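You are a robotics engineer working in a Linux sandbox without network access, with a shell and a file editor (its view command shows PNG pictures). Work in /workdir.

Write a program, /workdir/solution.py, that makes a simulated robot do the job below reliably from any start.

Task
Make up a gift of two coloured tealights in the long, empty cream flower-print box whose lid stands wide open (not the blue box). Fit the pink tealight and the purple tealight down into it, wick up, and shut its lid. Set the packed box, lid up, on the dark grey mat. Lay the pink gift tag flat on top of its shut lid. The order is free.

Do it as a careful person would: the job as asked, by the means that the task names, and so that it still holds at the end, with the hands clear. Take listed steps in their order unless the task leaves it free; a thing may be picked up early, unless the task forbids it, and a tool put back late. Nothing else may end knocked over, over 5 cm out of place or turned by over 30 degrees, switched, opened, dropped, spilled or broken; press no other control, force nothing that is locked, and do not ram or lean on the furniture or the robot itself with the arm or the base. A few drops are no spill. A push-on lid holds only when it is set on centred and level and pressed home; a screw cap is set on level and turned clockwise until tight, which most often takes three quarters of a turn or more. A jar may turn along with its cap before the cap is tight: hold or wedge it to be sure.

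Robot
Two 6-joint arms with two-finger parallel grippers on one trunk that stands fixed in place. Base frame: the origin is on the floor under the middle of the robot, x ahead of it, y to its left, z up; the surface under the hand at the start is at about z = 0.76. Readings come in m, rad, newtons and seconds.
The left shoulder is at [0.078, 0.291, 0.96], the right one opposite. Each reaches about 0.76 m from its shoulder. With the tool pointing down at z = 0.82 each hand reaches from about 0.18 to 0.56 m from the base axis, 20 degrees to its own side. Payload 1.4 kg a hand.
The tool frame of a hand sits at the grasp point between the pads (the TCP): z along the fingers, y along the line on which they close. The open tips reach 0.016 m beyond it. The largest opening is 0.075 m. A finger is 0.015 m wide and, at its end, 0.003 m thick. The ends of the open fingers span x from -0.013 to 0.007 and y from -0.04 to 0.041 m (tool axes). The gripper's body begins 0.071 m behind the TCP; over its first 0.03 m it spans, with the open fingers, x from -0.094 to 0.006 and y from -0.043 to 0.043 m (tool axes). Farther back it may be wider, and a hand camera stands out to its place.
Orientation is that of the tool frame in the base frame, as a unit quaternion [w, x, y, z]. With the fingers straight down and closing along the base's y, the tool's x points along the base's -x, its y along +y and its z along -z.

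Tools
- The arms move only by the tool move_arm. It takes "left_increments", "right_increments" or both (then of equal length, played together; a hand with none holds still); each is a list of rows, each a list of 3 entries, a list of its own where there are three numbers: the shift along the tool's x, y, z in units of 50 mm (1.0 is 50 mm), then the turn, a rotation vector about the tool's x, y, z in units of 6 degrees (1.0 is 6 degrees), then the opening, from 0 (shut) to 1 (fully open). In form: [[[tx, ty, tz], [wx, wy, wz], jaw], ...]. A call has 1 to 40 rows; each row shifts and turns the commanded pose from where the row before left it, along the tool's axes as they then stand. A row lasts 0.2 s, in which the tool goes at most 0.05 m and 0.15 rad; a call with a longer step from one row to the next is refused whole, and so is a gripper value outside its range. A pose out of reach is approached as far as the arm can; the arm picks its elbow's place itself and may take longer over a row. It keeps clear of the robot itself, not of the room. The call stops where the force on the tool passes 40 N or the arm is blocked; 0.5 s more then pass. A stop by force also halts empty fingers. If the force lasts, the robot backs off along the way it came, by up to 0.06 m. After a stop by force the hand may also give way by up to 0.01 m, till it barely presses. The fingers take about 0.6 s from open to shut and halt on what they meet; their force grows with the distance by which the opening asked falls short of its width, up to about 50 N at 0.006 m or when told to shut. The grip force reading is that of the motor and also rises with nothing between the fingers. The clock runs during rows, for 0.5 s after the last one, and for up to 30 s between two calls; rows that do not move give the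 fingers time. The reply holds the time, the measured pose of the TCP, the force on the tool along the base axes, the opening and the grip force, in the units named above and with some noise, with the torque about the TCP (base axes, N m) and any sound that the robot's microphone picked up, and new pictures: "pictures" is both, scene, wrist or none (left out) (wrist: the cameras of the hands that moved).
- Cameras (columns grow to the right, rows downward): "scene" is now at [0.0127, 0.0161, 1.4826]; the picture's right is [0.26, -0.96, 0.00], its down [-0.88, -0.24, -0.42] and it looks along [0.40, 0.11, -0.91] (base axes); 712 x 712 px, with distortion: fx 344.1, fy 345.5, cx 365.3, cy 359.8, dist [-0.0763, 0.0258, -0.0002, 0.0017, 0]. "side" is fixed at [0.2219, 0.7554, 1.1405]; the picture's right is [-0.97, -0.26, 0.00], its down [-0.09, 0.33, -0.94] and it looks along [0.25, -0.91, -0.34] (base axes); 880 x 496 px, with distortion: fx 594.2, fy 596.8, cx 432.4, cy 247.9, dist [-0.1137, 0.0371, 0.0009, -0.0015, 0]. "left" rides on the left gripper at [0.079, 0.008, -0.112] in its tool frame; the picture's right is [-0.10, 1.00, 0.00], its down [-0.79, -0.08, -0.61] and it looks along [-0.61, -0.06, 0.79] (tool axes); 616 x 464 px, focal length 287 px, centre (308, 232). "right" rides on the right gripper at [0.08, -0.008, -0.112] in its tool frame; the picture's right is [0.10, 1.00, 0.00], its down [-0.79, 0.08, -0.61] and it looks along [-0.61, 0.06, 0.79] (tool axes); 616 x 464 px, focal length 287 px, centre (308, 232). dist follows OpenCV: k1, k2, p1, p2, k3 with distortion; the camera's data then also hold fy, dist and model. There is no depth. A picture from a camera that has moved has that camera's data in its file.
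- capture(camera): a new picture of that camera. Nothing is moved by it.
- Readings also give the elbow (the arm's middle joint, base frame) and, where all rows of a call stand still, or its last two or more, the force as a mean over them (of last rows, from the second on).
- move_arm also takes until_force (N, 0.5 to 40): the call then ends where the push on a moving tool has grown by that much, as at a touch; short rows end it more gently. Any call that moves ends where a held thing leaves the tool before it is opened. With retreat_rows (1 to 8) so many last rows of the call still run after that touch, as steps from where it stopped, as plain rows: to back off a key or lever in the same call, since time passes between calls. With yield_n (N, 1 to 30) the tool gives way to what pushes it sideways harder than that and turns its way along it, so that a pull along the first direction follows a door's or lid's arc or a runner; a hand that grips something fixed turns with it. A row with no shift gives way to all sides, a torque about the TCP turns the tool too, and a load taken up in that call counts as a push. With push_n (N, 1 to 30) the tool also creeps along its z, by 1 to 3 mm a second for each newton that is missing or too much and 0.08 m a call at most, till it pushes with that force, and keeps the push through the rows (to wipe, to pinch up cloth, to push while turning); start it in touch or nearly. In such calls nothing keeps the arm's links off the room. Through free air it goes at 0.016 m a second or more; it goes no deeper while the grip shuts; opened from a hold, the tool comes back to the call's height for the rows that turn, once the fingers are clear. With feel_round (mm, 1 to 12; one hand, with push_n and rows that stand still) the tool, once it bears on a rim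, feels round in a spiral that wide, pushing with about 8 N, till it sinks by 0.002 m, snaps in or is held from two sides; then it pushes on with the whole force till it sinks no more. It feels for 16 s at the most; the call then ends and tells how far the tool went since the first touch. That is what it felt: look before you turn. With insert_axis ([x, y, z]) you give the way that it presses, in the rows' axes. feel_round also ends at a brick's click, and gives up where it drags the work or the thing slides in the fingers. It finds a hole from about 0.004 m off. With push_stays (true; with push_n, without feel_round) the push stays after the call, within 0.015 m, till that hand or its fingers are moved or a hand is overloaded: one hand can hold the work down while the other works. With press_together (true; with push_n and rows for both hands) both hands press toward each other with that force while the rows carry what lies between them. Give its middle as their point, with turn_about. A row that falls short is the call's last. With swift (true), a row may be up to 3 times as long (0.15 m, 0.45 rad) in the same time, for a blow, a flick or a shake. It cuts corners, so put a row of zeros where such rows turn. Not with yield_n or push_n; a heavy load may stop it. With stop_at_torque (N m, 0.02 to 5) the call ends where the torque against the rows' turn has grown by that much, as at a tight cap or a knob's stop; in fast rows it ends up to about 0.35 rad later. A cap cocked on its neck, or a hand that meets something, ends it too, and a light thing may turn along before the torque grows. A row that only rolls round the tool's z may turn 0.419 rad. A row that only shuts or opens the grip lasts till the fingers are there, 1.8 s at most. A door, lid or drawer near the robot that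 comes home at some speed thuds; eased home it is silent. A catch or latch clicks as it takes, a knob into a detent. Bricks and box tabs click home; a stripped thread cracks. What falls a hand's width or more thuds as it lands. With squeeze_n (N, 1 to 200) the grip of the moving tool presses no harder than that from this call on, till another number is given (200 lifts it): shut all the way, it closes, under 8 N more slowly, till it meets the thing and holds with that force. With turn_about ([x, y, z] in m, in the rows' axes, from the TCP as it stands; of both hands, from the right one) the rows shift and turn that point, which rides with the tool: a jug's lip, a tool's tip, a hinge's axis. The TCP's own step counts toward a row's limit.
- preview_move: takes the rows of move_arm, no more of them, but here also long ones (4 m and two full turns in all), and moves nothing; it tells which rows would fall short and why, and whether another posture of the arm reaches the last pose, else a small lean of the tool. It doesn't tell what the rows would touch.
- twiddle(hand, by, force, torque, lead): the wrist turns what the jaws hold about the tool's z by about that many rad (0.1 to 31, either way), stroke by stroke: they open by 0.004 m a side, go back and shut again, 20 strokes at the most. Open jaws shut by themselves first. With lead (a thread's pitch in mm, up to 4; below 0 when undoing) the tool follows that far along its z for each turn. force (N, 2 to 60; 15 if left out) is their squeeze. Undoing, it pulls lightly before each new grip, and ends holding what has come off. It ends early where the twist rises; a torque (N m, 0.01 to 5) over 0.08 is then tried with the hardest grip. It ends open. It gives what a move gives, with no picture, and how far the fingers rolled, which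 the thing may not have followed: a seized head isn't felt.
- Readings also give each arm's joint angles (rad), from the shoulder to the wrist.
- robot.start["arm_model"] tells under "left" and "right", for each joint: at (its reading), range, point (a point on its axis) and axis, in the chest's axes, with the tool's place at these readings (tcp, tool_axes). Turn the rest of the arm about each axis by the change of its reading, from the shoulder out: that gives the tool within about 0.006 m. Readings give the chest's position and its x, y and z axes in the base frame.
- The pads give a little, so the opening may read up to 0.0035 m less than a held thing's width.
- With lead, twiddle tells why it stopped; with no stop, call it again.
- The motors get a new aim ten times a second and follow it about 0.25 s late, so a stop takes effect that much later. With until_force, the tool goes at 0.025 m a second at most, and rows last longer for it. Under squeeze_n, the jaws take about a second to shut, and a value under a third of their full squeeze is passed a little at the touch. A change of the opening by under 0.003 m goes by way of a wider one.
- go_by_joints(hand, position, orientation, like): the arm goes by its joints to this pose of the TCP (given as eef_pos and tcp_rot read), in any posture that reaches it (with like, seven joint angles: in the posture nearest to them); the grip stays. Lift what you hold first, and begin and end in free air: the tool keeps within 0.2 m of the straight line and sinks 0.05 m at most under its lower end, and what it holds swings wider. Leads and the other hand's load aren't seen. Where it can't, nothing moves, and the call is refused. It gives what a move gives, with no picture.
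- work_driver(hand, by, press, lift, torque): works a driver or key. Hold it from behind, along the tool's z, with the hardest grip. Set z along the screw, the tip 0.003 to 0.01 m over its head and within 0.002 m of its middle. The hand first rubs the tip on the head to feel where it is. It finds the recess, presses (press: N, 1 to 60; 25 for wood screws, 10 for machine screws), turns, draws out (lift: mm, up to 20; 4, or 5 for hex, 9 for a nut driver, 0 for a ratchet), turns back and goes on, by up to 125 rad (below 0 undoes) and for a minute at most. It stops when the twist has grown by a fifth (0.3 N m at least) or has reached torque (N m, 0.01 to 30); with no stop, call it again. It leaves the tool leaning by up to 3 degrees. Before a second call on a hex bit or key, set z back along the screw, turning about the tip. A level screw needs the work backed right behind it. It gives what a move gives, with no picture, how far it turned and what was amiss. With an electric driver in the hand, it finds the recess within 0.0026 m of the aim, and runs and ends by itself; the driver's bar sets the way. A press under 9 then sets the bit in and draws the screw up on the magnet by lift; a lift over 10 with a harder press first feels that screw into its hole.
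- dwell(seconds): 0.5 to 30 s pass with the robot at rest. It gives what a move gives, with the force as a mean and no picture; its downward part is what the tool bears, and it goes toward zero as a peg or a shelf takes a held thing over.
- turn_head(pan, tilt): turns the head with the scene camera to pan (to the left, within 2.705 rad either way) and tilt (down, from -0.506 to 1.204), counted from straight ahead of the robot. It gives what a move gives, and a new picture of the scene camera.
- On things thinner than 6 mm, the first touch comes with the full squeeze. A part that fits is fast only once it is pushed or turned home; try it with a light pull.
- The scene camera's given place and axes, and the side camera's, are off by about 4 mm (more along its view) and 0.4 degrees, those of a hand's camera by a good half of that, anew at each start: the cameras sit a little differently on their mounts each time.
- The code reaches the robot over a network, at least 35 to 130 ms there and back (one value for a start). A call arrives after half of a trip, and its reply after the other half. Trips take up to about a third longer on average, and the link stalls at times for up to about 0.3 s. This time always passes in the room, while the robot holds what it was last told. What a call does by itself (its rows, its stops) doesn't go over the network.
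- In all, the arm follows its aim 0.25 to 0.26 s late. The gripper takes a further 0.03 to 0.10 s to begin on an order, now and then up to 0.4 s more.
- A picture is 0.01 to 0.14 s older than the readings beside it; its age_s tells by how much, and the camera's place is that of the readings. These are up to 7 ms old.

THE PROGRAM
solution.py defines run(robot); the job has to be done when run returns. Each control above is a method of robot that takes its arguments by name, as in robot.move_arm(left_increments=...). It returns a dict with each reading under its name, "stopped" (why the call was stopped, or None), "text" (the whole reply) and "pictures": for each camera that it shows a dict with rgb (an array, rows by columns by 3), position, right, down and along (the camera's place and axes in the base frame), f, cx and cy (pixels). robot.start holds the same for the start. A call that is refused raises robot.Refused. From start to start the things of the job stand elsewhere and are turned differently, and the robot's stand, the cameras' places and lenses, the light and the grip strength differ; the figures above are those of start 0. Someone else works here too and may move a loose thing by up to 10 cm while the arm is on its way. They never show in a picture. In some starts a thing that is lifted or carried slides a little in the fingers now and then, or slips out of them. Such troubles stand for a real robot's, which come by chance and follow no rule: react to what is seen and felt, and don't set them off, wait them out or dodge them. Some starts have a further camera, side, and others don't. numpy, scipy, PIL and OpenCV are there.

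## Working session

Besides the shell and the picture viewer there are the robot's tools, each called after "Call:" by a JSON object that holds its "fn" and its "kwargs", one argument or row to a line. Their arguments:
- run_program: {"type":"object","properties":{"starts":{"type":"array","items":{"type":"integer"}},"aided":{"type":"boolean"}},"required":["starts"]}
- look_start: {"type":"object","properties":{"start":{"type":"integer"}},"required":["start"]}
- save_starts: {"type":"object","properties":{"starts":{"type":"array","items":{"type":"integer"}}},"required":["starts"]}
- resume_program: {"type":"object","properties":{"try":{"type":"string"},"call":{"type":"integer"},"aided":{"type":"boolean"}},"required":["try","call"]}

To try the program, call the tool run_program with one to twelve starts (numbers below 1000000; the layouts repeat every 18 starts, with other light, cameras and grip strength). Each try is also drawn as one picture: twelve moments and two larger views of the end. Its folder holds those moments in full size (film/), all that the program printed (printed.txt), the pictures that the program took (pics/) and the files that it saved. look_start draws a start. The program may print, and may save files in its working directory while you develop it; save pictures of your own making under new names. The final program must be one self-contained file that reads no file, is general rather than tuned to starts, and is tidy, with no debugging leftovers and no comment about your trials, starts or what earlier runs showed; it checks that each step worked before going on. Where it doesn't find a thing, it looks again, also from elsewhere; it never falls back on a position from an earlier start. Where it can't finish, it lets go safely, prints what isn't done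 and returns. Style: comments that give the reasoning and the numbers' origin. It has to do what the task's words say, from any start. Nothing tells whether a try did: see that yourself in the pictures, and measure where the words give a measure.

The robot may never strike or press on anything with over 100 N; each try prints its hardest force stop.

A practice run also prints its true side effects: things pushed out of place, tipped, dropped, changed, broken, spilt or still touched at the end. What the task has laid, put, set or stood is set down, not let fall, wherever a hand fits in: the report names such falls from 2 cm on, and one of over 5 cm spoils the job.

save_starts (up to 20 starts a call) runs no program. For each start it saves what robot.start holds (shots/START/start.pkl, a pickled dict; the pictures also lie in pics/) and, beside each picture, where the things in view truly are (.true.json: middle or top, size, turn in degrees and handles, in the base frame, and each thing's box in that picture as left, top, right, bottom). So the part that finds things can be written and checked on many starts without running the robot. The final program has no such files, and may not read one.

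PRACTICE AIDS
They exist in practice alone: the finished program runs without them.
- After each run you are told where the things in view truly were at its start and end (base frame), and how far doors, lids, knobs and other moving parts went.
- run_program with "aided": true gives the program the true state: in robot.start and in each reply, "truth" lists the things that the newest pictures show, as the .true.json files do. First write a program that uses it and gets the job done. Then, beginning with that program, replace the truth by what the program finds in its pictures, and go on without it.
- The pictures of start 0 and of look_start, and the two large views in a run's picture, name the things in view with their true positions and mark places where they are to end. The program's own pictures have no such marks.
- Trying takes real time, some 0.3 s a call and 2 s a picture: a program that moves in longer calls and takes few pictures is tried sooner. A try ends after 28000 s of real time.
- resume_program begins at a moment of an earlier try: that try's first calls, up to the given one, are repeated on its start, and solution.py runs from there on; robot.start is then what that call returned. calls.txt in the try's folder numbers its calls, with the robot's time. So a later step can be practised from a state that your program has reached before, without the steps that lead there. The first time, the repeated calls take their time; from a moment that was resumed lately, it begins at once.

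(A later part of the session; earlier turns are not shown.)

Call:
{"fn": "run_program", "kwargs": {
  "starts": [378,396,414,432,344,345,346,347,348,349,350,351],
  "aided": true
}}

```text
start 378: the program ran to its end; ended at 312 s after 114 calls; force stops 0; side effects: none; picture: runs/056_start378/film.png
truly, at the start (base frame, m): tealight middle [0.5, -0.063, 0.772], turned -110.0 degrees; flowered gift box top [0.485, 0.055, 0.766], turned 99.0 degrees; tealight middle [0.516, 0.274, 0.767], turned -159.0 degrees; flowered gift box lid middle [0.455, 0.05, 0.805], turned to 120.2 degrees (shut 0.0, open 135.0); flowered gift box middle [0.485, 0.055, 0.774], turned 99.0 degrees; piercing mat top [0.312, 0.18, 0.769], turned 148.0 degrees; chipboard tag middle [0.333, -0.18, 0.761], turned 6.0 degrees; piercing mat middle [0.312, 0.18, 0.764], turned 152.0 degrees; ribbon middle [0.55, 0.137, 0.771], its own corners [[0.52, 0.152, 0.776], [0.52, 0.152, 0.767], [0.531, 0.107, 0.767], [0.53, 0.107, 0.776]], 13% lying open; peach ribbon spool middle [0.552, 0.137, 0.771], turned -90.0 degrees; chipboard tag middle [0.465, 0.4, 0.761], turned -82.0 degrees; peach paper sheet middle [0.495, -0.4, 0.76], its own corners [[0.417, -0.298, 0.761], [0.425, -0.508, 0.76], [0.573, -0.502, 0.76], [0.565, -0.292, 0.76]], 100% lying open; paper piercer middle [0.582, 0.034, 0.77], turned -64.0 degrees; grid pad middle [0.57, 0.002, 0.762], turned -90.0 degrees; chipboard tag middle [0.54, 0.41, 0.761], turned -96.0 degrees; powdered tag middle [0.455, -0.625, 0.761], turned -85.0 degrees
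truly, at the end (base frame, m): tealight middle [0.339, 0.184, 0.777], turned -57.0 degrees; flowered gift box top [0.31, 0.185, 0.77], turned 0.0 degrees; tealight middle [0.273, 0.186, 0.777], turned -55.0 degrees; flowered gift box lid middle [0.31, 0.183, 0.788], turned to -0.0 degrees (shut 0.0, open 135.0); flowered gift box middle [0.31, 0.185, 0.778], turned 0.0 degrees; piercing mat top [0.312, 0.18, 0.769], turned 148.0 degrees; chipboard tag middle [0.31, 0.181, 0.79], turned -177.0 degrees; powdered tag middle [0.455, -0.625, 0.761], turned -85.0 degrees; chipboard tag middle [0.465, 0.4, 0.761], turned -82.0 degrees; score board middle [0.5, 0.604, 0.767], turned -90.0 degrees; peach paper sheet middle [0.495, -0.4, 0.76], its own corners [[0.417, -0.298, 0.761], [0.425, -0.508, 0.76], [0.573, -0.502, 0.76], [0.565, -0.292, 0.76]], 100% lying open
truly, parts that move: flowered gift box lid turns from 0 (shut) to 135 (open) degrees: 120.2 at the start, -0 to 135 on the way, -0 at the end; green gift box lid turns from 0 (shut) to 135 (open) degrees: -0 at the start, -0 to -0 on the way, -0 at the end
The gift is made up.

start 396: the program ran to its end; ended at 321 s after 120 calls; force stops 0; side effects: none; picture: runs/056_start396/film.png
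truly, at the start (base frame, m): tealight middle [0.5, -0.063, 0.772], turned -110.0 degrees; flowered gift box top [0.485, 0.055, 0.766], turned 99.0 degrees; tealight middle [0.516, 0.274, 0.767], turned -159.0 degrees; flowered gift box lid middle [0.455, 0.05, 0.805], turned to 120.2 degrees (shut 0.0, open 135.0); flowered gift box middle [0.485, 0.055, 0.774], turned 99.0 degrees; piercing mat top [0.312, 0.18, 0.769], turned 148.0 degrees; chipboard tag middle [0.333, -0.18, 0.761], turned 6.0 degrees; piercing mat middle [0.312, 0.18, 0.764], turned 152.0 degrees; peach paper sheet middle [0.495, -0.4, 0.76], its own corners [[0.417, -0.298, 0.761], [0.425, -0.508, 0.76], [0.573, -0.502, 0.76], [0.565, -0.293, 0.76]], 100% lying open; ribbon middle [0.55, 0.137, 0.771], its own corners [[0.52, 0.152, 0.776], [0.52, 0.152, 0.767], [0.531, 0.107, 0.767], [0.53, 0.107, 0.776]], 13% lying open; peach ribbon spool middle [0.552, 0.137, 0.771], turned -90.0 degrees; powdered tag middle [0.455, -0.625, 0.761], turned -85.0 degrees; grid pad middle [0.57, 0.002, 0.762], turned -90.0 degrees; paper piercer middle [0.582, 0.034, 0.77], turned -64.0 degrees; chipboard tag middle [0.465, 0.4, 0.761], turned -82.0 degrees; bone folder middle [0.529, -0.107, 0.768], turned -148.0 degrees
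truly, at the end (base frame, m): tealight middle [0.341, 0.183, 0.777], turned -49.0 degrees; flowered gift box top [0.313, 0.182, 0.77], turned 1.0 degrees; tealight middle [0.275, 0.182, 0.777], turned -54.0 degrees; flowered gift box lid middle [0.313, 0.179, 0.788], turned to -0.0 degrees (shut 0.0, open 135.0); flowered gift box middle [0.313, 0.182, 0.778], turned 1.0 degrees; piercing mat top [0.312, 0.18, 0.769], turned 148.0 degrees; chipboard tag middle [0.311, 0.177, 0.79], turned -177.0 degrees; powdered tag middle [0.455, -0.625, 0.761], turned -85.0 degrees; chipboard tag middle [0.465, 0.4, 0.761], turned -82.0 degrees; score board middle [0.5, 0.604, 0.767], turned -90.0 degrees; peach paper sheet middle [0.495, -0.4, 0.76], its own corners [[0.417, -0.298, 0.761], [0.425, -0.508, 0.76], [0.573, -0.502, 0.76], [0.565, -0.293, 0.76]], 100% lying open
truly, parts that move: flowered gift box lid turns from 0 (shut) to 135 (open) degrees: 120.2 at the start, -0 to 135 on the way, -0 at the end; green gift box lid turns from 0 (shut) to 135 (open) degrees: -0 at the start, -0 to -0 on the way, -0 at the end
The gift is made up.

start 414: the program ran to its end; ended at 315 s after 118 calls; force stops 0; side effects: none; picture: runs/056_start414/film.png
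truly, at the start (base frame, m): tealight middle [0.5, -0.063, 0.772], turned -110.0 degrees; flowered gift box top [0.485, 0.055, 0.766], turned 99.0 degrees; tealight middle [0.516, 0.274, 0.767], turned -159.0 degrees; flowered gift box lid middle [0.455, 0.05, 0.805], turned to 120.2 degrees (shut 0.0, open 135.0); flowered gift box middle [0.485, 0.055, 0.774], turned 99.0 degrees; piercing mat top [0.312, 0.18, 0.769], turned 148.0 degrees; chipboard tag middle [0.333, -0.18, 0.761], turned 6.0 degrees; piercing mat middle [0.312, 0.18, 0.764], turned 152.0 degrees; ribbon middle [0.55, 0.137, 0.771], its own corners [[0.52, 0.152, 0.776], [0.52, 0.152, 0.767], [0.531, 0.107, 0.767], [0.53, 0.107, 0.776]], 13% lying open; peach ribbon spool middle [0.552, 0.137, 0.771], turned -90.0 degrees; peach paper sheet middle [0.495, -0.4, 0.76], its own corners [[0.417, -0.298, 0.761], [0.425, -0.508, 0.76], [0.573, -0.502, 0.76], [0.565, -0.292, 0.76]], 100% lying open; chipboard tag middle [0.465, 0.4, 0.761], turned -82.0 degrees; powdered tag middle [0.455, -0.625, 0.761], turned -85.0 degrees; chipboard tag middle [0.54, 0.41, 0.761], turned -96.0 degrees; paper piercer middle [0.582, 0.034, 0.77], turned -64.0 degrees; grid pad middle [0.57, 0.002, 0.762], turned -90.0 degrees
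truly, at the end (base frame, m): tealight middle [0.342, 0.181, 0.777], turned -50.0 degrees; flowered gift box top [0.312, 0.181, 0.77], turned 0.0 degrees; tealight middle [0.274, 0.182, 0.777], turned -55.0 degrees; flowered gift box lid middle [0.312, 0.179, 0.788], turned to -0.0 degrees (shut 0.0, open 135.0); flowered gift box middle [0.312, 0.181, 0.778], turned 0.0 degrees; piercing mat top [0.312, 0.18, 0.769], turned 148.0 degrees; chipboard tag middle [0.311, 0.182, 0.79], turned -179.0 degrees; powdered tag middle [0.455, -0.625, 0.761], turned -85.0 degrees; chipboard tag middle [0.465, 0.4, 0.761], turned -82.0 degrees; score board middle [0.5, 0.604, 0.767], turned -90.0 degrees; peach paper sheet middle [0.495, -0.4, 0.76], its own corners [[0.417, -0.298, 0.761], [0.425, -0.508, 0.76], [0.573, -0.502, 0.76], [0.565, -0.292, 0.76]], 100% lying open; heat tile middle [0.5, -0.76, 0.763], turned -90.0 degrees
truly, parts that move: flowered gift box lid turns from 0 (shut) to 135 (open) degrees: 120.2 at the start, -0 to 134.7 on the way, -0 at the end; green gift box lid turns from 0 (shut) to 135 (open) degrees: -0 at the start, -0 to -0 on the way, -0 at the end
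The gift is made up.

start 432: the program ran to its end; ended at 361 s after 137 calls; force stops 0; side effects: none; picture: runs/056_start432/film.png
truly, at the start (base frame, m): tealight middle [0.5, -0.063, 0.772], turned -110.0 degrees; flowered gift box top [0.485, 0.055, 0.766], turned 99.0 degrees; tealight middle [0.516, 0.274, 0.767], turned -159.0 degrees; flowered gift box lid middle [0.455, 0.05, 0.805], turned to 120.2 degrees (shut 0.0, open 135.0); flowered gift box middle [0.485, 0.055, 0.774], turned 99.0 degrees; piercing mat top [0.312, 0.18, 0.769], turned 148.0 degrees; chipboard tag middle [0.333, -0.18, 0.761], turned 6.0 degrees; piercing mat middle [0.312, 0.18, 0.764], turned 152.0 degrees; bone folder middle [0.529, -0.107, 0.768], turned -148.0 degrees; chipboard tag middle [0.465, 0.4, 0.761], turned -82.0 degrees; ribbon middle [0.55, 0.137, 0.771], its own corners [[0.52, 0.152, 0.776], [0.52, 0.152, 0.767], [0.531, 0.107, 0.767], [0.53, 0.107, 0.776]], 13% lying open; ball stylus middle [0.559, -0.132, 0.77], turned -164.0 degrees; peach ribbon spool middle [0.552, 0.137, 0.771], turned -90.0 degrees; grid pad middle [0.57, 0.002, 0.762], turned -90.0 degrees; chipboard tag middle [0.54, 0.41, 0.761], turned -96.0 degrees; paper piercer middle [0.582, 0.034, 0.77], turned -64.0 degrees
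truly, at the end (base frame, m): tealight middle [0.34, 0.181, 0.777], turned -51.0 degrees; flowered gift box top [0.312, 0.181, 0.77], turned 0.0 degrees; tealight middle [0.276, 0.182, 0.777], turned -72.0 degrees; flowered gift box lid middle [0.312, 0.179, 0.788], turned to -0.0 degrees (shut 0.0, open 135.0); flowered gift box middle [0.312, 0.181, 0.778], turned 0.0 degrees; piercing mat top [0.312, 0.18, 0.769], turned 148.0 degrees; chipboard tag middle [0.323, 0.185, 0.79], turned -180.0 degrees; piercing mat middle [0.312, 0.18, 0.764], turned 152.0 degrees; ribbon middle [0.55, 0.137, 0.771], its own corners [[0.52, 0.152, 0.776], [0.52, 0.152, 0.767], [0.531, 0.107, 0.767], [0.53, 0.107, 0.776]], 13% lying open; peach ribbon spool middle [0.552, 0.137, 0.771], turned -90.0 degrees; chipboard tag middle [0.465, 0.4, 0.761], turned -82.0 degrees; chipboard tag middle [0.54, 0.41, 0.761], turned -96.0 degrees; powdered tag middle [0.455, -0.625, 0.761], turned -85.0 degrees; bead pot lid middle [0.66, 0.257, 0.784], turned -90.0 degrees; paper piercer middle [0.582, 0.034, 0.77], turned -64.0 degrees; bead pot middle [0.663, 0.257, 0.773], turned -90.0 degrees
truly, parts that move: flowered gift box lid turns from 0 (shut) to 135 (open) degrees: 120.2 at the start, -0 to 135 on the way, -0 at the end; green gift box lid turns from 0 (shut) to 135 (open) degrees: -0 at the start, -0 to -0 on the way, -0 at the end; press crank turns from 0 (shut) to 360 (open) degrees: -0 at the start, -0 to -0 on the way, -0 at the end
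Looking afresh: the purple is not where it was
The gift is made up.

start 344: the program ran to its end; ended at 337 s after 131 calls; force stops 0; side effects: none; picture: runs/056_start344/film.png
truly, at the start (base frame, m): tealight middle [0.531, -0.074, 0.772], turned 103.0 degrees; flowered gift box top [0.535, 0.055, 0.766], turned 99.0 degrees; tealight middle [0.477, 0.305, 0.767], turned 62.0 degrees; flowered gift box lid middle [0.505, 0.05, 0.805], turned to 120.2 degrees (shut 0.0, open 135.0); flowered gift box middle [0.535, 0.055, 0.774], turned 99.0 degrees; piercing mat top [0.269, 0.147, 0.769], turned 17.0 degrees; chipboard tag middle [0.258, -0.053, 0.761], turned -119.0 degrees; piercing mat middle [0.269, 0.147, 0.764], turned 21.0 degrees; ribbon middle [0.6, 0.137, 0.771], its own corners [[0.57, 0.152, 0.776], [0.57, 0.152, 0.767], [0.581, 0.107, 0.767], [0.58, 0.107, 0.776]], 13% lying open; peach ribbon spool middle [0.602, 0.137, 0.771], turned -90.0 degrees; peach paper sheet middle [0.545, -0.4, 0.76], its own corners [[0.467, -0.298, 0.761], [0.475, -0.508, 0.76], [0.623, -0.502, 0.76], [0.615, -0.293, 0.76]], 100% lying open; chipboard tag middle [0.515, 0.4, 0.761], turned -82.0 degrees; powdered tag middle [0.505, -0.625, 0.761], turned -85.0 degrees; grid pad middle [0.62, 0.002, 0.762], turned -90.0 degrees; paper piercer middle [0.632, 0.034, 0.77], turned -64.0 degrees; chipboard tag middle [0.59, 0.41, 0.761], turned -96.0 degrees
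truly, at the end (base frame, m): tealight middle [0.293, 0.123, 0.777], turned 116.0 degrees; flowered gift box top [0.268, 0.147, 0.77], turned -46.0 degrees; tealight middle [0.247, 0.171, 0.777], turned 100.0 degrees; flowered gift box lid middle [0.267, 0.145, 0.788], turned to -0.0 degrees (shut 0.0, open 135.0); flowered gift box middle [0.268, 0.147, 0.778], turned -46.0 degrees; piercing mat top [0.269, 0.147, 0.769], turned 17.0 degrees; chipboard tag middle [0.268, 0.146, 0.79], turned 134.0 degrees; powdered tag middle [0.505, -0.625, 0.761], turned -85.0 degrees
truly, parts that move: flowered gift box lid turns from 0 (shut) to 135 (open) degrees: 120.2 at the start, -0 to 135 on the way, -0 at the end; green gift box lid turns from 0 (shut) to 135 (open) degrees: -0 at the start, -0 to -0 on the way, -0 at the end
Looking afresh: the right arm stopped: stopped in row 5 (right hand): the held thing left the tool; the commanded pose is now the measured one
The gift is made up.

start 345: the program ran to its end; ended at 311 s after 119 calls; force stops 0; side effects: none; picture: runs/056_start345/film.png
truly, at the start (base frame, m): tealight middle [0.491, -0.064, 0.772], turned -26.0 degrees; flowered gift box top [0.485, 0.055, 0.766], turned 99.0 degrees; tealight middle [0.519, 0.277, 0.767], turned -45.0 degrees; flowered gift box lid middle [0.455, 0.05, 0.805], turned to 120.2 degrees (shut 0.0, open 135.0); flowered gift box middle [0.485, 0.055, 0.774], turned 99.0 degrees; piercing mat top [0.235, 0.105, 0.769], turned 104.0 degrees; chipboard tag middle [0.298, -0.228, 0.761], turned 66.0 degrees; piercing mat middle [0.235, 0.105, 0.764], turned 108.0 degrees; ribbon middle [0.55, 0.137, 0.771], its own corners [[0.52, 0.152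, 0.776], [0.52, 0.152, 0.767], [0.531, 0.107, 0.767], [0.53, 0.107, 0.776]], 13% lying open; peach ribbon spool middle [0.552, 0.137, 0.771], turned -90.0 degrees; chipboard tag middle [0.465, 0.4, 0.761], turned -82.0 degrees; peach paper sheet middle [0.495, -0.4, 0.76], its own corners [[0.417, -0.298, 0.761], [0.425, -0.508, 0.76], [0.573, -0.502, 0.76], [0.565, -0.293, 0.76]], 100% lying open; powdered tag middle [0.455, -0.625, 0.761], turned -85.0 degrees; chipboard tag middle [0.54, 0.41, 0.761], turned -96.0 degrees; paper piercer middle [0.582, 0.034, 0.77], turned -64.0 degrees; bead pot lid middle [0.66, 0.257, 0.784], turned -90.0 degrees
truly, at the end (base frame, m): tealight middle [0.227, 0.122, 0.777], turned 3.0 degrees; flowered gift box top [0.255, 0.104, 0.77], turned -31.0 degrees; tealight middle [0.284, 0.086, 0.777], turned 11.0 degrees; flowered gift box lid middle [0.253, 0.102, 0.788], turned to -0.0 degrees (shut 0.0, open 135.0); flowered gift box middle [0.255, 0.104, 0.778], turned -31.0 degrees; piercing mat top [0.235, 0.105, 0.769], turned 104.0 degrees; chipboard tag middle [0.251, 0.105, 0.79], turned -32.0 degrees; powdered tag middle [0.455, -0.625, 0.761], turned -85.0 degrees; chipboard tag middle [0.465, 0.4, 0.761], turned -82.0 degrees; score board middle [0.5, 0.604, 0.767], turned -90.0 degrees; peach paper sheet middle [0.495, -0.4, 0.76], its own corners [[0.417, -0.298, 0.761], [0.425, -0.508, 0.76], [0.573, -0.502, 0.76], [0.565, -0.293, 0.76]], 100% lying open
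truly, parts that move: flowered gift box lid turns from 0 (shut) to 135 (open) degrees: 120.2 at the start, -0 to 132.3 on the way, -0 at the end; green gift box lid turns from 0 (shut) to 135 (open) degrees: -0 at the start, -0 to -0 on the way, -0 at the end
The gift is made up.

start 346: the program ran to its end; ended at 611 s after 183 calls; force stops 0; side effects: none; picture: runs/056_start346/film.png
truly, at the start (base frame, m): tealight middle [0.469, -0.071, 0.772], turned -54.0 degrees; flowered gift box top [0.485, 0.055, 0.766], turned 99.0 degrees; tealight middle [0.549, 0.249, 0.767], turned -168.0 degrees; flowered gift box lid middle [0.455, 0.05, 0.805], turned to 120.2 degrees (shut 0.0, open 135.0); flowered gift box middle [0.485, 0.055, 0.774], turned 99.0 degrees; piercing mat top [0.31, 0.044, 0.769], turned 76.0 degrees; chipboard tag middle [0.246, -0.11, 0.761], turned 150.0 degrees; piercing mat middle [0.31, 0.044, 0.764], turned 80.0 degrees; ribbon middle [0.55, 0.137, 0.771], its own corners [[0.52, 0.152, 0.776], [0.52, 0.152, 0.767], [0.531, 0.107, 0.767], [0.53, 0.107, 0.776]], 13% lying open; peach ribbon spool middle [0.552, 0.137, 0.771], turned -90.0 degrees; peach paper sheet middle [0.495, -0.4, 0.76], its own corners [[0.417, -0.298, 0.761], [0.425, -0.508, 0.76], [0.573, -0.502, 0.76], [0.565, -0.293, 0.76]], 100% lying open; chipboard tag middle [0.465, 0.4, 0.761], turned -82.0 degrees; powdered tag middle [0.455, -0.625, 0.761], turned -85.0 degrees; chipboard tag middle [0.54, 0.41, 0.761], turned -96.0 degrees; paper piercer middle [0.582, 0.034, 0.77], turned -64.0 degrees; grid pad middle [0.57, 0.002, 0.762], turned -90.0 degrees
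truly, at the end (base frame, m): tealight middle [0.469, -0.071, 0.772], turned -54.0 degrees; flowered gift box top [0.322, 0.052, 0.77], turned -5.0 degrees; tealight middle [0.549, 0.249, 0.767], turned -168.0 degrees; flowered gift box lid middle [0.325, 0.085, 0.807], turned to 127.1 degrees (shut 0.0, open 135.0); flowered gift box middle [0.322, 0.052, 0.778], turned -5.0 degrees; piercing mat top [0.31, 0.044, 0.769], turned 76.0 degrees; chipboard tag middle [0.246, -0.11, 0.761], turned 150.0 degrees; powdered tag middle [0.455, -0.625, 0.761], turned -85.0 degrees; chipboard tag middle [0.465, 0.4, 0.761], turned -82.0 degrees; score board middle [0.5, 0.604, 0.767], turned -90.0 degrees; peach paper sheet middle [0.495, -0.4, 0.76], its own corners [[0.417, -0.298, 0.761], [0.425, -0.508, 0.76], [0.573, -0.502, 0.76], [0.565, -0.293, 0.76]], 100% lying open
truly, parts that move: flowered gift box lid turns from 0 (shut) to 135 (open) degrees: 120.2 at the start, 120.2 to 127.1 on the way, 127.1 at the end; press crank turns from 0 (shut) to 360 (open) degrees: -0 at the start, -0 to -0 on the way, -0 at the end
Looking afresh: the left arm stopped: stopped in row 3 (left hand): the held thing left the tool; the commanded pose is now the measured one
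Looking afresh: the box is not where it was
Looking afresh: the box is not where it was
Looking afresh: the box is not where it was
Looking afresh: the mat is not where it was
Looking afresh: the mat is not where it was
Looking afresh: the mat is not where it was
Not done: bringing the open box within reach; packing the pink tealight; packing the purple tealight; shutting the lid; setting the box on the mat; laying the tag on the lid

start 347: the program ran to its end; ended at 328 s after 124 calls; force stops 0; side effects: none; picture: runs/056_start347/film.png
truly, at the start (base frame, m): tealight middle [0.505, -0.063, 0.772], turned -91.0 degrees; flowered gift box top [0.535, 0.055, 0.766], turned 99.0 degrees; tealight middle [0.564, 0.304, 0.767], turned 171.0 degrees; flowered gift box lid middle [0.505, 0.05, 0.805], turned to 120.2 degrees (shut 0.0, open 135.0); flowered gift box middle [0.535, 0.055, 0.774], turned 99.0 degrees; piercing mat top [0.288, 0.065, 0.769], turned 13.0 degrees; chipboard tag middle [0.259, -0.065, 0.761], turned 104.0 degrees; piercing mat middle [0.288, 0.065, 0.764], turned 17.0 degrees; chipboard tag middle [0.515, 0.4, 0.761], turned -82.0 degrees; peach paper sheet middle [0.545, -0.4, 0.76], its own corners [[0.467, -0.298, 0.761], [0.475, -0.508, 0.76], [0.623, -0.502, 0.76], [0.615, -0.293, 0.76]], 100% lying open; ribbon middle [0.6, 0.137, 0.771], its own corners [[0.57, 0.152, 0.776], [0.57, 0.152, 0.767], [0.581, 0.107, 0.767], [0.58, 0.107, 0.776]], 13% lying open; peach ribbon spool middle [0.602, 0.137, 0.771], turned -90.0 degrees; powdered tag middle [0.505, -0.625, 0.761], turned -85.0 degrees; chipboard tag middle [0.59, 0.41, 0.761], turned -96.0 degrees; paper piercer middle [0.632, 0.034, 0.77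], turned -64.0 degrees; grid pad middle [0.62, 0.002, 0.762], turned -90.0 degrees
truly, at the end (base frame, m): tealight middle [0.27, 0.1, 0.777], turned -84.0 degrees; flowered gift box top [0.289, 0.074, 0.77], turned -52.0 degrees; tealight middle [0.309, 0.048, 0.777], turned -152.0 degrees; flowered gift box lid middle [0.288, 0.072, 0.788], turned to -0.0 degrees (shut 0.0, open 135.0); flowered gift box middle [0.289, 0.074, 0.778], turned -52.0 degrees; piercing mat top [0.288, 0.065, 0.769], turned 13.0 degrees; chipboard tag middle [0.292, 0.072, 0.79], turned 128.0 degrees; powdered tag middle [0.505, -0.625, 0.761], turned -85.0 degrees
truly, parts that move: flowered gift box lid turns from 0 (shut) to 135 (open) degrees: 120.2 at the start, -0 to 135 on the way, -0 at the end
The gift is made up.

start 348: the program ran to its end; ended at 327 s after 122 calls; force stops 0; side effects: none; picture: runs/056_start348/film.png
truly, at the start (base frame, m): tealight middle [0.536, -0.114, 0.772], turned 169.0 degrees; flowered gift box top [0.535, 0.005, 0.766], turned 99.0 degrees; tealight middle [0.485, 0.218, 0.767], turned 173.0 degrees; flowered gift box lid middle [0.505, 0.0, 0.805], turned to 120.2 degrees (shut 0.0, open 135.0); flowered gift box middle [0.535, 0.005, 0.774], turned 99.0 degrees; piercing mat top [0.29, 0.095, 0.769], turned -166.0 degrees; chipboard tag middle [0.308, -0.238, 0.761], turned 10.0 degrees; piercing mat middle [0.29, 0.095, 0.764], turned -162.0 degrees; peach paper sheet middle [0.545, -0.45, 0.76], its own corners [[0.467, -0.348, 0.761], [0.475, -0.558, 0.76], [0.623, -0.552, 0.76], [0.615, -0.342, 0.76]], 100% lying open; powdered tag middle [0.505, -0.675, 0.761], turned -85.0 degrees;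 ribbon middle [0.6, 0.087, 0.771], its own corners [[0.57, 0.102, 0.776], [0.57, 0.102, 0.767], [0.581, 0.057, 0.767], [0.58, 0.057, 0.776]], 13% lying open; peach ribbon spool middle [0.602, 0.087, 0.771], turned -90.0 degrees; chipboard tag middle [0.515, 0.35, 0.761], turned -82.0 degrees
truly, at the end (base frame, m): tealight middle [0.267, 0.117, 0.777], turned -171.0 degrees; flowered gift box top [0.289, 0.094, 0.77], turned -46.0 degrees; tealight middle [0.313, 0.07, 0.777], turned -110.0 degrees; flowered gift box lid middle [0.288, 0.093, 0.788], turned to -0.0 degrees (shut 0.0, open 135.0); flowered gift box middle [0.289, 0.094, 0.778], turned -46.0 degrees; piercing mat top [0.29, 0.095, 0.769], turned -166.0 degrees; chipboard tag middle [0.286, 0.097, 0.79], turned -46.0 degrees; powdered tag middle [0.505, -0.675, 0.761], turned -85.0 degrees; score board middle [0.55, 0.554, 0.767], turned -90.0 degrees
truly, parts that move: flowered gift box lid turns from 0 (shut) to 135 (open) degrees: 120.2 at the start, -0 to 131.5 on the way, -0 at the end; green gift box lid turns from 0 (shut) to 135 (open) degrees: -0 at the start, -0 to -0 on the way, -0 at the end
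Looking afresh: the purple is not where it was
The gift is made up.

start 349: the program ran to its end; ended at 571 s after 240 calls; force stops 0; side effects: none; picture: runs/056_start349/film.png
truly, at the start (base frame, m): tealight middle [0.505, -0.065, 0.772], turned 175.0 degrees; flowered gift box top [0.485, 0.055, 0.766], turned 99.0 degrees; tealight middle [0.5, 0.253, 0.767], turned 160.0 degrees; flowered gift box lid middle [0.455, 0.05, 0.805], turned to 120.2 degrees (shut 0.0, open 135.0); flowered gift box middle [0.485, 0.055, 0.774], turned 99.0 degrees; piercing mat top [0.299, 0.052, 0.769], turned -159.0 degrees; chipboard tag middle [0.249, -0.162, 0.761], turned 99.0 degrees; piercing mat middle [0.299, 0.052, 0.764], turned -155.0 degrees; ribbon middle [0.55, 0.137, 0.771], its own corners [[0.52, 0.152, 0.776], [0.52, 0.152, 0.767], [0.531, 0.107, 0.767], [0.53, 0.107, 0.776]], 13% lying open; peach ribbon spool middle [0.552, 0.137, 0.771], turned -90.0 degrees; peach paper sheet middle [0.495, -0.4, 0.76], its own corners [[0.417, -0.298, 0.761], [0.425, -0.508, 0.76], [0.573, -0.502, 0.76], [0.565, -0.293, 0.76]], 100% lying open; chipboard tag middle [0.465, 0.4, 0.761], turned -82.0 degrees; powdered tag middle [0.455, -0.625, 0.761], turned -85.0 degrees; chipboard tag middle [0.54, 0.41, 0.761], turned -96.0 degrees; paper piercer middle [0.582, 0.034, 0.77], turned -64.0 degrees; grid pad middle [0.57, 0.002, 0.762], turned -90.0 degrees
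truly, at the end (base frame, m): tealight middle [0.269, 0.07, 0.777], turned -154.0 degrees; flowered gift box top [0.297, 0.053, 0.77], turned -30.0 degrees; tealight middle [0.328, 0.036, 0.777], turned -114.0 degrees; flowered gift box lid middle [0.295, 0.051, 0.788], turned to -0.0 degrees (shut 0.0, open 135.0); flowered gift box middle [0.297, 0.053, 0.778], turned -30.0 degrees; piercing mat top [0.298, 0.052, 0.769], turned -160.0 degrees; chipboard tag middle [0.297, 0.053, 0.79], turned 151.0 degrees; powdered tag middle [0.455, -0.625, 0.761], turned -85.0 degrees; chipboard tag middle [0.465, 0.4, 0.761], turned -82.0 degrees; score board middle [0.5, 0.604, 0.767], turned -90.0 degrees; peach paper sheet middle [0.495, -0.4, 0.76], its own corners [[0.417, -0.298, 0.761], [0.425, -0.508, 0.76], [0.573, -0.502, 0.76], [0.565, -0.293, 0.76]], 100% lying open
truly, parts that move: flowered gift box lid turns from 0 (shut) to 135 (open) degrees: 120.2 at the start, -0 to 130.3 on the way, -0 at the end
Looking afresh: the purple is not where it was
Looking afresh: the right arm stopped: stopped in row 5 (right hand): the held thing left the tool; the commanded pose is now the measured one
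Looking afresh: the right arm stopped: stopped in row 23 (right hand): the held thing left the tool; the commanded pose is now the measured one
Looking afresh: the left arm stopped: stopped in row 18 (left hand): the held thing left the tool; the commanded pose is now the measured one
The gift is made up.

start 350: the program ran to its end; ended at 383 s after 154 calls; force stops 0; side effects: none; picture: runs/056_start350/film.png
truly, at the start (base frame, m): tealight middle [0.449, 0.194, 0.772], turned -36.0 degrees; flowered gift box top [0.375, 0.311, 0.766], turned 144.0 degrees; tealight middle [0.249, 0.53, 0.767], turned 150.0 degrees; flowered gift box lid middle [0.357, 0.287, 0.805], turned to 120.2 degrees (shut 0.0, open 135.0); flowered gift box middle [0.375, 0.311, 0.774], turned 144.0 degrees; piercing mat top [0.201, 0.124, 0.769], turned 57.0 degrees; chipboard tag middle [0.302, -0.046, 0.761], turned -17.0 degrees; piercing mat middle [0.201, 0.124, 0.764], turned 61.0 degrees; ribbon middle [0.363, 0.415, 0.771], its own corners [[0.331, 0.404, 0.776], [0.331, 0.404, 0.767], [0.37, 0.38, 0.767], [0.37, 0.38, 0.776]], 13% lying open; peach ribbon spool middle [0.364, 0.417, 0.771], turned -45.0 degrees; paper piercer middle [0.458, 0.365, 0.77], turned -19.0 degrees; grid pad middle [0.472, 0.334, 0.762], turned -45.0 degrees; bone folder middle [0.52, 0.228, 0.768], turned -103.0 degrees; bead pot lid middle [0.355, 0.578, 0.784], turned -45.0 degrees; bead pot middle [0.357, 0.58, 0.773], turned -45.0 degrees; finished gift middle [0.558, 0.357, 0.782], turned -87.0 degrees
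truly, at the end (base frame, m): tealight middle [0.225, 0.1, 0.777], turned -172.0 degrees; flowered gift box top [0.217, 0.127, 0.77], turned 106.0 degrees; tealight middle [0.206, 0.166, 0.777], turned -79.0 degrees; flowered gift box lid middle [0.22, 0.128, 0.788], turned to -0.0 degrees (shut 0.0, open 135.0); flowered gift box middle [0.217, 0.127, 0.778], turned 106.0 degrees; piercing mat top [0.201, 0.124, 0.769], turned 57.0 degrees; chipboard tag middle [0.221, 0.112, 0.79], turned -74.0 degrees; chipboard tag middle [0.117, 0.541, 0.761], turned -37.0 degrees; chipboard tag middle [0.163, 0.601, 0.761], turned -51.0 degrees; bead pot lid middle [0.355, 0.578, 0.784], turned -45.0 degrees; chipboard tag middle [0.148, 0.757, 0.761], turned -49.0 degrees; bead pot middle [0.357, 0.58, 0.773], turned -45.0 degrees; score board middle [-0.003, 0.71, 0.767], turned -45.0 degrees; peach ribbon spool middle [0.364, 0.417, 0.771], turned -45.0 degrees; ribbon middle [0.363, 0.415, 0.771], its own corners [[0.331, 0.404, 0.776], [0.331, 0.404, 0.767], [0.37, 0.38, 0.767], [0.37, 0.38, 0.776]], 13% lying open; punch lever middle [0.388, 0.791, 0.834], turned to -0.0 degrees (shut 0.0, open 20.0)
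truly, parts that move: flowered gift box lid turns from 0 (shut) to 135 (open) degrees: 120.2 at the start, -0 to 124.1 on the way, -0 at the end; punch lever turns from 0 (shut) to 20 (open) degrees: -0 at the start, -0 to -0 on the way, -0 at the end
Looking afresh: the purple is not where it was
The gift is made up.

start 351: the program ran to its end; ended at 310 s after 121 calls; force stops 0; side effects: none; picture: runs/056_start351/film.png
truly, at the start (base frame, m): tealight middle [0.551, -0.133, 0.772], turned -30.0 degrees; flowered gift box top [0.558, -0.012, 0.766], turned 90.0 degrees; tealight middle [0.496, 0.157, 0.767], turned 58.0 degrees; flowered gift box lid middle [0.528, -0.012, 0.805], turned to 120.9 degrees (shut 0.0, open 135.0); flowered gift box middle [0.558, -0.012, 0.774], turned 90.0 degrees; piercing mat top [0.383, -0.039, 0.769], turned -90.0 degrees; chipboard tag middle [0.422, -0.205, 0.761], turned 17.0 degrees; piercing mat middle [0.383, -0.039, 0.764], turned -86.0 degrees; bone folder middle [0.629, -0.157, 0.768], turned -148.0 degrees; chipboard tag middle [0.565, 0.35, 0.761], turned -82.0 degrees; ribbon middle [0.65, 0.087, 0.771], its own corners [[0.62, 0.102, 0.776], [0.62, 0.102, 0.767], [0.631, 0.057, 0.767], [0.63, 0.057, 0.776]], 13% lying open; peach ribbon spool middle [0.652, 0.087, 0.771], turned -90.0 degrees; ball stylus middle [0.659, -0.182, 0.77], turned -164.0 degrees
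truly, at the end (base frame, m): tealight middle [0.412, -0.02, 0.777], turned -122.0 degrees; flowered gift box top [0.384, -0.036, 0.77], turned -151.0 degrees; tealight middle [0.353, -0.054, 0.777], turned 27.0 degrees; flowered gift box lid middle [0.383, -0.034, 0.788], turned to -0.0 degrees (shut 0.0, open 135.0); flowered gift box middle [0.384, -0.036, 0.778], turned -151.0 degrees; piercing mat top [0.383, -0.039, 0.769], turned -90.0 degrees; chipboard tag middle [0.385, -0.036, 0.79], turned 29.0 degrees
truly, parts that move: flowered gift box lid turns from 0 (shut) to 135 (open) degrees: 120.9 at the start, -0 to 128.1 on the way, -0 at the end
The gift is made up.
```

```bash
cd /workdir && awk '/== set_box/{f=1} f' runs/056_start346/out.txt | cut -c1-190 | grep -v "fit .* \(purple\|pink\|tag\)" | head -120
```

```text
== set_box [] call 21 t=94
== take left box lean 15 at [-80.5  -1.7  22.5] call 21
   22 line l to [464.5 129.9 847.1] err [ 0.1 -3.1 -1. ] rot [-0.3 -0.1 -0.3] f [5.9, -2.0, 1.5] w 0.021
      fit 23 left box 0.94/168 s2 d [ 0.3  0.3 -0.3] at [479.7  51.3 763.6] tilt 0.4 yaw -81.2 lid 121 truth-est [5.3 3.7 1.4] tilt 0
   24 line l to [465.8 130.5 808.6] err [-0.3  0.4 -1.3] rot [0.2 0.2 0.1] f [0.0, 0.8, 1.4] w 0.021
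      fit 25 left box 0.87/135 s5 d [ 0.2  0.5 -0. ] at [479.8  52.  763.6] tilt 0.3 yaw -81.2 lid 121 truth-est [5.2 3.  1.4] tilt 0
   26 line l to [465.8 131.2 808.5] err [-0.2  1.2 -1.7] rot [0.2 0.3 0.2] f [4.1, -2.1, -0.3] w 0.021
   27 line l to [465.8 131.2 808.5] err [ 0.   0.6 -1.2] rot [ 0.2 -0.1 -0. ] f [4.4, -1.7, 0.1] w 0.021
   28 line l to [465.8 131.2 786.5] err [ 0.1 -0.   3. ] rot [-0.4 -0.2 -0.2] f [1.7, -1.5, 1.8] w 0.021
   29 grip (0,) -> 0.0004 moved [-1.5  0.2 -2.7] f [0.5, 0.0, 1.2]
   30 line l to [465.8 131.2 820.5] err [-1.3  1.3 -4.5] rot [0.2 0.4 0. ] f [0.0, 0.5, -2.9] w 0.0004
      fit 31 left box 0.95/76 s0 d [-0.1 -0.   1.2] at [479.9  53.6 793.1] tilt 1.3 yaw -81.1 lid 122 truth-est [5.1 1.4 0.9] tilt 0
== put left box call 31
   !! 33 None stopped in row 3 (left hand): the held thing left the tool; the commanded pose is now the measured one
   TEXT 33 stopped in row 3 (left hand): the held thing left the tool; the commanded pose is now the measured one
PRINT Looking afresh: the left arm stopped: stopped in row 3 (left hand): the held thing left the tool; the commanded pose is now the measured one
   34 grip (0,) -> 0.0 moved [ 0.   0.2 -0.1] f [1.8, -1.5, 0.7]
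   35 grip (0.012,) -> 0.012 moved [ 0.1  0.1 -0.1] f [1.0, -1.9, 0.1]
== survey [] call 35 t=129
   37 line l to [152.3 553.7 976. ] err [0.6 0.8 1.6] rot [ 0.2  0.2 -0.1] f [0.5, 3.7, 0.4] w 0.012
      fit 38 scene mat 0.57/112 s0 d [0.1 0.  0. ] at [303.7  41.6 760. ] tilt 0.2 yaw 80.2  BAD
      search mat 0.46@0.302,0.039 0.45@0.293,-0.027 0.34@0.298,0.004
      fit 38 scene mat 0.57/112 s0 d [1.7 3.2 0. ] at [303.8  41.7 760. ] tilt 0.0 yaw 80.2  BAD
      fit 38 scene mat 0.48/111 s0 d [ 0.9 -2.1  0. ] at [294.1 -29.5 760. ] tilt 0.0 yaw 84.5  BAD
      fit 38 scene mat 0.47/112 s1 d [0.5 7.  0. ] at [298.1  11.1 760. ] tilt 0.0 yaw 83.9  BAD
      fit 38 scene mat 0.57/112 s0 d [0.3 0.3 0. ] at [303.9  41.8 760. ] tilt 0.0 yaw 80.1  BAD
      fit 38 scene box 0.04/172 s0 d [7.2 1.1 0.1] at [487.   54.9 762.6] tilt 0.0 yaw -80.8 lid 122 truth-est [-165.    -2.9    6.4] tilt 0 BAD
      search box 0.34@0.589,0.007 0.32@0.595,-0.011 0.30@0.604,-0.077
      fit 38 scene box 0.04/172 s0 d [7.2 1.1 0.1] at [487.   54.9 762.6] tilt 0.0 yaw -80.8 lid 122 truth-est [-165.    -2.9    6.4] tilt 0 BAD
      search box 0.57@0.867,-0.105 0.52@0.768,0.147 0.51@0.620,-0.065
      fit 38 scene box 0.04/172 s0 d [7.9 1.3 0.1] at [487.6  55.1 762.6] tilt 0.0 yaw -80.2 lid 122 truth-est [-165.6   -3.1    6.4] tilt 0 BAD
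      search box 0.34@0.589,0.007 0.32@0.595,-0.011 0.30@0.604,-0.077
      fit 38 scene box 0.04/172 s0 d [7.9 1.3 0.1] at [487.6  55.1 762.6] tilt 0.0 yaw -80.2 lid 122 truth-est [-165.6   -3.1    6.4] tilt 0 BAD
      search box 0.57@0.867,-0.105 0.52@0.768,0.147 0.51@0.620,-0.065
      fit 39 scene box 0.05/172 s0 d [9.4 1.6 0.2] at [489.1  55.5 762.7] tilt 0.0 yaw -80.0 lid 122 truth-est [-167.1   -3.5    6.3] tilt 0 BAD
      search box 0.34@0.597,-0.012 0.33@0.610,-0.074 0.33@0.589,0.003
      fit 39 scene box 0.05/172 s0 d [9.4 1.6 0.2] at [489.1  55.5 762.7] tilt 0.0 yaw -80.0 lid 122 truth-est [-167.1   -3.5    6.3] tilt 0 BAD
      search box 0.56@0.318,0.048 0.55@0.883,-0.105 0.55@0.867,-0.107
      fit 39 scene box 0.05/172 s0 d [9.4 1.6 0.2] at [489.1  55.5 762.7] tilt 0.0 yaw -80.0 lid 122 truth-est [-167.1   -3.5    6.3] tilt 0 BAD
      search box 0.34@0.597,-0.012 0.33@0.610,-0.074 0.33@0.589,0.003
      fit 39 scene box 0.05/172 s0 d [9.4 1.6 0.2] at [489.1  55.5 762.7] tilt 0.0 yaw -80.0 lid 122 truth-est [-167.1   -3.5    6.3] tilt 0 BAD
      search box 0.56@0.318,0.048 0.55@0.883,-0.105 0.55@0.867,-0.107
      fit 40 scene box 0.03/172 s0 d [8.5 1.5 0.1] at [488.2  55.3 762.6] tilt 0.0 yaw -80.6 lid 122 truth-est [-166.2   -3.3    6.4] tilt 0 BAD
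      search box 0.33@0.586,0.007 0.31@0.583,-0.023 0.31@0.586,-0.014
      fit 40 scene box 0.03/172 s0 d [8.5 1.5 0.1] at [488.2  55.3 762.6] tilt 0.0 yaw -80.6 lid 122 truth-est [-166.2   -3.3    6.4] tilt 0 BAD
      search box 0.59@0.870,-0.100 0.56@0.617,-0.062 0.53@0.318,0.055
      fit 40 scene box 0.03/172 s0 d [8.5 1.5 0.1] at [488.2  55.3 762.6] tilt 0.0 yaw -80.6 lid 122 truth-est [-166.2   -3.3    6.4] tilt 0 BAD
      search box 0.33@0.586,0.007 0.31@0.583,-0.023 0.31@0.586,-0.014
      fit 40 scene box 0.03/172 s0 d [8.5 1.5 0.1] at [488.2  55.3 762.6] tilt 0.0 yaw -80.6 lid 122 truth-est [-166.2   -3.3    6.4] tilt 0 BAD
      search box 0.59@0.870,-0.100 0.56@0.617,-0.062 0.53@0.318,0.055
      fit 41 scene box 0.02/172 s0 d [-0.9 -0.1 -0. ] at [478.8  53.7 762.5] tilt 0.0 yaw -81.4 lid 122 truth-est [-156.8   -1.7    6.5] tilt 0 BAD
      search box 0.34@0.589,0.006 0.33@0.595,-0.011 0.30@0.588,-0.027
      fit 41 scene box 0.02/172 s0 d [-0.9 -0.1 -0. ] at [478.8  53.7 762.5] tilt 0.0 yaw -81.4 lid 122 truth-est [-156.8   -1.7    6.5] tilt 0 BAD
      search box 0.56@0.870,-0.105 0.54@0.318,0.050 0.54@0.883,-0.105
      fit 41 scene box 0.02/172 s0 d [-0.9 -0.1 -0. ] at [478.8  53.7 762.5] tilt 0.0 yaw -81.4 lid 122 truth-est [-156.8   -1.7    6.5] tilt 0 BAD
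      search box 0.34@0.589,0.006 0.33@0.595,-0.011 0.30@0.588,-0.027
      fit 41 scene box 0.02/172 s0 d [-0.9 -0.1 -0. ] at [478.8  53.7 762.5] tilt 0.0 yaw -81.4 lid 122 truth-est [-156.8   -1.7    6.5] tilt 0 BAD
      search box 0.56@0.870,-0.105 0.54@0.318,0.050 0.54@0.883,-0.105
      fit 42 scene box 0.04/172 s0 d [7.1 0.6 0.1] at [486.8  54.5 762.6] tilt 0.1 yaw -85.2 lid 122 truth-est [-164.8   -2.5    6.4] tilt 0 BAD
      search box 0.36@0.589,0.009 0.30@0.586,-0.032 0.30@0.579,0.030
      fit 42 scene box 0.04/172 s0 d [7.1 0.6 0.1] at [486.8  54.5 762.6] tilt 0.1 yaw -85.2 lid 122 truth-est [-164.8   -2.5    6.4] tilt 0 BAD
      search box 0.57@0.867,-0.103 0.54@0.315,0.052 0.52@0.617,-0.065
      fit 42 scene box 0.04/172 s0 d [7.1 0.6 0.1] at [486.8  54.5 762.6] tilt 0.1 yaw -85.2 lid 122 truth-est [-164.8   -2.5    6.4] tilt 0 BAD
      search box 0.36@0.589,0.009 0.30@0.586,-0.032 0.30@0.579,0.030
      fit 42 scene box 0.04/172 s0 d [7.1 0.6 0.1] at [486.8  54.5 762.6] tilt 0.1 yaw -85.2 lid 122 truth-est [-164.8   -2.5    6.4] tilt 0 BAD
      search box 0.57@0.867,-0.103 0.54@0.315,0.052 0.52@0.617,-0.065
   43 line l to [ 331.9  426.8 1006. ] err [ 0.5 -0.  -0. ] rot [-0.1  0.1 -0.1] f [-4.0, -1.6, -2.5] w 0.012
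      fit 44 left box 0.43/35 s17 d [-31.8  67.7  -1.3] at [448.  121.5 761.2] tilt 0.7 yaw -89.4 lid 118 truth-est [-126.   -69.5    7.8] tilt 0 BAD
      search box 0.21@0.424,0.150 0.21@0.424,0.163 0.21@0.501,0.150
      fit 44 left box 0.43/35 s17 d [-31.8  67.6  -1.3] at [447.9 121.5 761.2] tilt 0.7 yaw -89.4 lid 118 truth-est [-125.9  -69.5    7.8] tilt 0 BAD
      search box 0.62@0.728,0.193 0.57@0.652,0.195 0.52@0.730,0.185
      fit 44 left box 0.43/35 s17 d [-31.8  67.7  -1.3] at [448.  121.5 761.2] tilt 0.7 yaw -89.4 lid 118 truth-est [-126.   -69.5    7.8] tilt 0 BAD
      search box 0.21@0.424,0.150 0.21@0.424,0.163 0.21@0.501,0.150
      fit 44 left box 0.43/35 s17 d [-31.8  67.6  -1.3] at [447.9 121.5 761.2] tilt 0.7 yaw -89.4 lid 118 truth-est [-125.9  -69.5    7.8] tilt 0 BAD
      search box 0.62@0.728,0.193 0.57@0.652,0.195 0.52@0.730,0.185
   45 line l to [ 434.5  474.6 1004.5] err [-0.2 -0.1  1.7] rot [ 0.   0.  -0.3] f [-0.8, -0.3, 1.2] w 0.012
      search box 0.15@0.586,0.174 0.14@0.601,0.165 0.13@0.574,0.174
      search box 0.47@0.732,0.198 0.44@0.657,0.205 0.44@0.735,0.270
      search box 0.15@0.586,0.174 0.14@0.601,0.165 0.13@0.574,0.174
      search box 0.47@0.732,0.198 0.44@0.657,0.205 0.44@0.735,0.270
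   47 line l to [ 349.8  222.4 1006. ] err [ 1.5 -0.6  0.7] rot [-0.3  0.2  0.1] f [3.7, -1.1, 1.2] w 0.012
      fit 48 left box 0.77/81 s12 d [-39.3 -50.    0.9] at [440.4   3.8 763.4] tilt 0.6 yaw -90.6 lid 123 truth-est [-118.4   48.2    5.6] tilt 0
      search box 0.28@0.432,0.136 0.27@0.391,0.139 0.27@0.432,0.165
      fit 48 left box 0.77/81 s12 d [-39.3 -50.    0.9] at [440.4   3.8 763.4] tilt 0.7 yaw -90.6 lid 123 truth-est [-118.4   48.2    5.6] tilt 0
== set_box [] call 48 t=187
== take left box lean 15 at [-80.5  -1.7  22.5] call 48
   49 line l to [439.4  84.5 845.1] err [-3.4  3.5 -1.1] rot [ 0.3  0.2 -0.1] f [-2.8, 2.4, 1.3] w 0.0211
      fit 50 left box 0.49/164 s3 d [ 3.8 -3.4  1.6] at [444.3   1.  765. ] tilt 0.3 yaw -90.4 lid 123 truth-est [-122.3   51.     4. ] tilt 0 BAD
      fit 50 left box 0.51/164 s2 d [ 3.2 -4.4  0.1] at [443.7   0.  763.5] tilt 0.0 yaw -90.3 lid 123 truth-est [-121.7   52.     5.5] tilt 0 BAD
      fit 50 left box 0.39/168 s7 d [-9.7  0.  -0.4] at [430.8   4.5 763. ] tilt 0.0 yaw -90.5 lid 109 truth-est [-108.8   47.5    6. ] tilt 0 BAD
      fit 50 left box 0.51/164 s1 d [ 3.2 -3.1  0.1] at [443.7   1.3 763.5] tilt 0.0 yaw -90.3 lid 123 truth-est [-121.7   50.7    5.5] tilt 0 BAD
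      fit 50 left box 0.45/96 s2 d [ 3.1 -3.8  0.1] at [443.6   0.6 763.4] tilt 0.0 yaw -90.2 lid 134 truth-est [-121.6   51.4    5.6] tilt 0 BAD
PRINT Looking afresh: the box is not where it was
== survey [] call 50 t=195
   51 line l to [152.3 553.7 976. ] err [-0.1 -1.7 -1.8] rot [ 0.  -0.1 -0. ] f [1.3, 3.3, 0.7] w 0.0211
      fit 52 scene mat 0.58/112 s0 d [0.1 0.  0. ] at [304.9  43.3 760. ] tilt 0.2 yaw 80.2  BAD
      search mat 0.47@0.303,0.040 0.46@0.296,-0.026 0.34@0.299,0.006
      fit 52 scene mat 0.57/112 s0 d [1.7 3.  0. ] at [305.1  43.3 760. ] tilt 0.0 yaw 80.2  BAD
      fit 52 scene mat 0.48/111 s0 d [-0.4 -2.2  0. ] at [295.4 -27.9 760. ] tilt 0.0 yaw 84.7  BAD
      fit 52 scene mat 0.47/112 s1 d [0.4 6.9 0. ] at [299.3  12.7 760. ] tilt 0.0 yaw 84.1  BAD
      fit 52 scene mat 0.57/112 s0 d [0.3 0.1 0. ] at [305.1  43.4 760. ] tilt 0.0 yaw 80.1  BAD
      fit 52 scene box 0.45/137 s5 d [ 4.5 -2.   0.1] at [445.    2.5 763.4] tilt 0.0 yaw -89.6 lid 133 truth-est [-123.    49.5    5.6] tilt 0 BAD
      search box 0.29@0.564,0.064 0.29@0.571,-0.104 0.29@0.553,0.079
      fit 52 scene box 0.45/137 s3 d [ 7.5 -5.5  0.1] at [448.   -1.1 762.6] tilt 1.2 yaw -89.3 lid 132 truth-est [-126.    53.1    6.4] tilt 0 BAD
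      search box 0.57@0.870,-0.103 0.52@0.637,-0.052 0.52@0.627,-0.065
      fit 52 scene box 0.45/137 s4 d [ 4.2 -2.   0.1] at [444.7   2.5 763.4] tilt 0.0 yaw -89.6 lid 133 truth-est [-122.7   49.5    5.6] tilt 0 BAD
      search box 0.29@0.564,0.064 0.29@0.571,-0.104 0.29@0.571,0.049
      fit 52 scene box 0.45/137 s3 d [ 7.4 -5.6  0.1] at [447.9  -1.2 762.6] tilt 1.2 yaw -89.3 lid 132 truth-est [-125.9   53.2    6.4] tilt 0 BAD
      search box 0.57@0.870,-0.103 0.52@0.637,-0.052 0.52@0.627,-0.065
      fit 53 scene box 0.41/137 s5 d [4.3 0.8 0. ] at [444.8   5.3 763.4] tilt 0.0 yaw -90.3 lid 134 truth-est [-122.8   46.7    5.6] tilt 0 BAD
      search box 0.30@0.564,0.063 0.29@0.546,0.079 0.28@0.549,0.088
      fit 53 scene box 0.42/137 s4 d [7.2 3.5 0.1] at [447.7   8.  762.6] tilt 1.3 yaw -90.2 lid 133 truth-est [-125.7   44.     6.4] tilt 0 BAD
      search box 0.55@0.318,0.050 0.55@0.870,-0.103 0.53@0.632,-0.040
      fit 53 scene box 0.41/137 s5 d [4.3 0.8 0. ] at [444.8   5.3 763.4] tilt 0.0 yaw -90.3 lid 134 truth-est [-122.8   46.7    5.6] tilt 0 BAD
      search box 0.30@0.564,0.063 0.29@0.546,0.079 0.28@0.549,0.088
      fit 53 scene box 0.42/137 s4 d [7.2 3.5 0.1] at [447.7   8.  762.6] tilt 1.3 yaw -90.2 lid 133 truth-est [-125.7   44.     6.4] tilt 0 BAD
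      search box 0.55@0.318,0.050 0.55@0.870,-0.103 0.53@0.632,-0.040
      fit 54 scene box 0.54/137 s7 d [ 4.6 -4.6  0.1] at [445.1  -0.2 763.4] tilt 0.0 yaw -89.9 lid 134 truth-est [-123.1   52.2    5.6] tilt 0 BAD
      search box 0.31@0.571,-0.102 0.29@0.546,0.087 0.28@0.571,0.052
      fit 54 scene box 0.56/137 s4 d [ 7.5 -7.9  0.1] at [448.   -3.4 762.6] tilt 1.2 yaw -90.0 lid 133 truth-est [-126.    55.4    6.4] tilt 0 BAD
```

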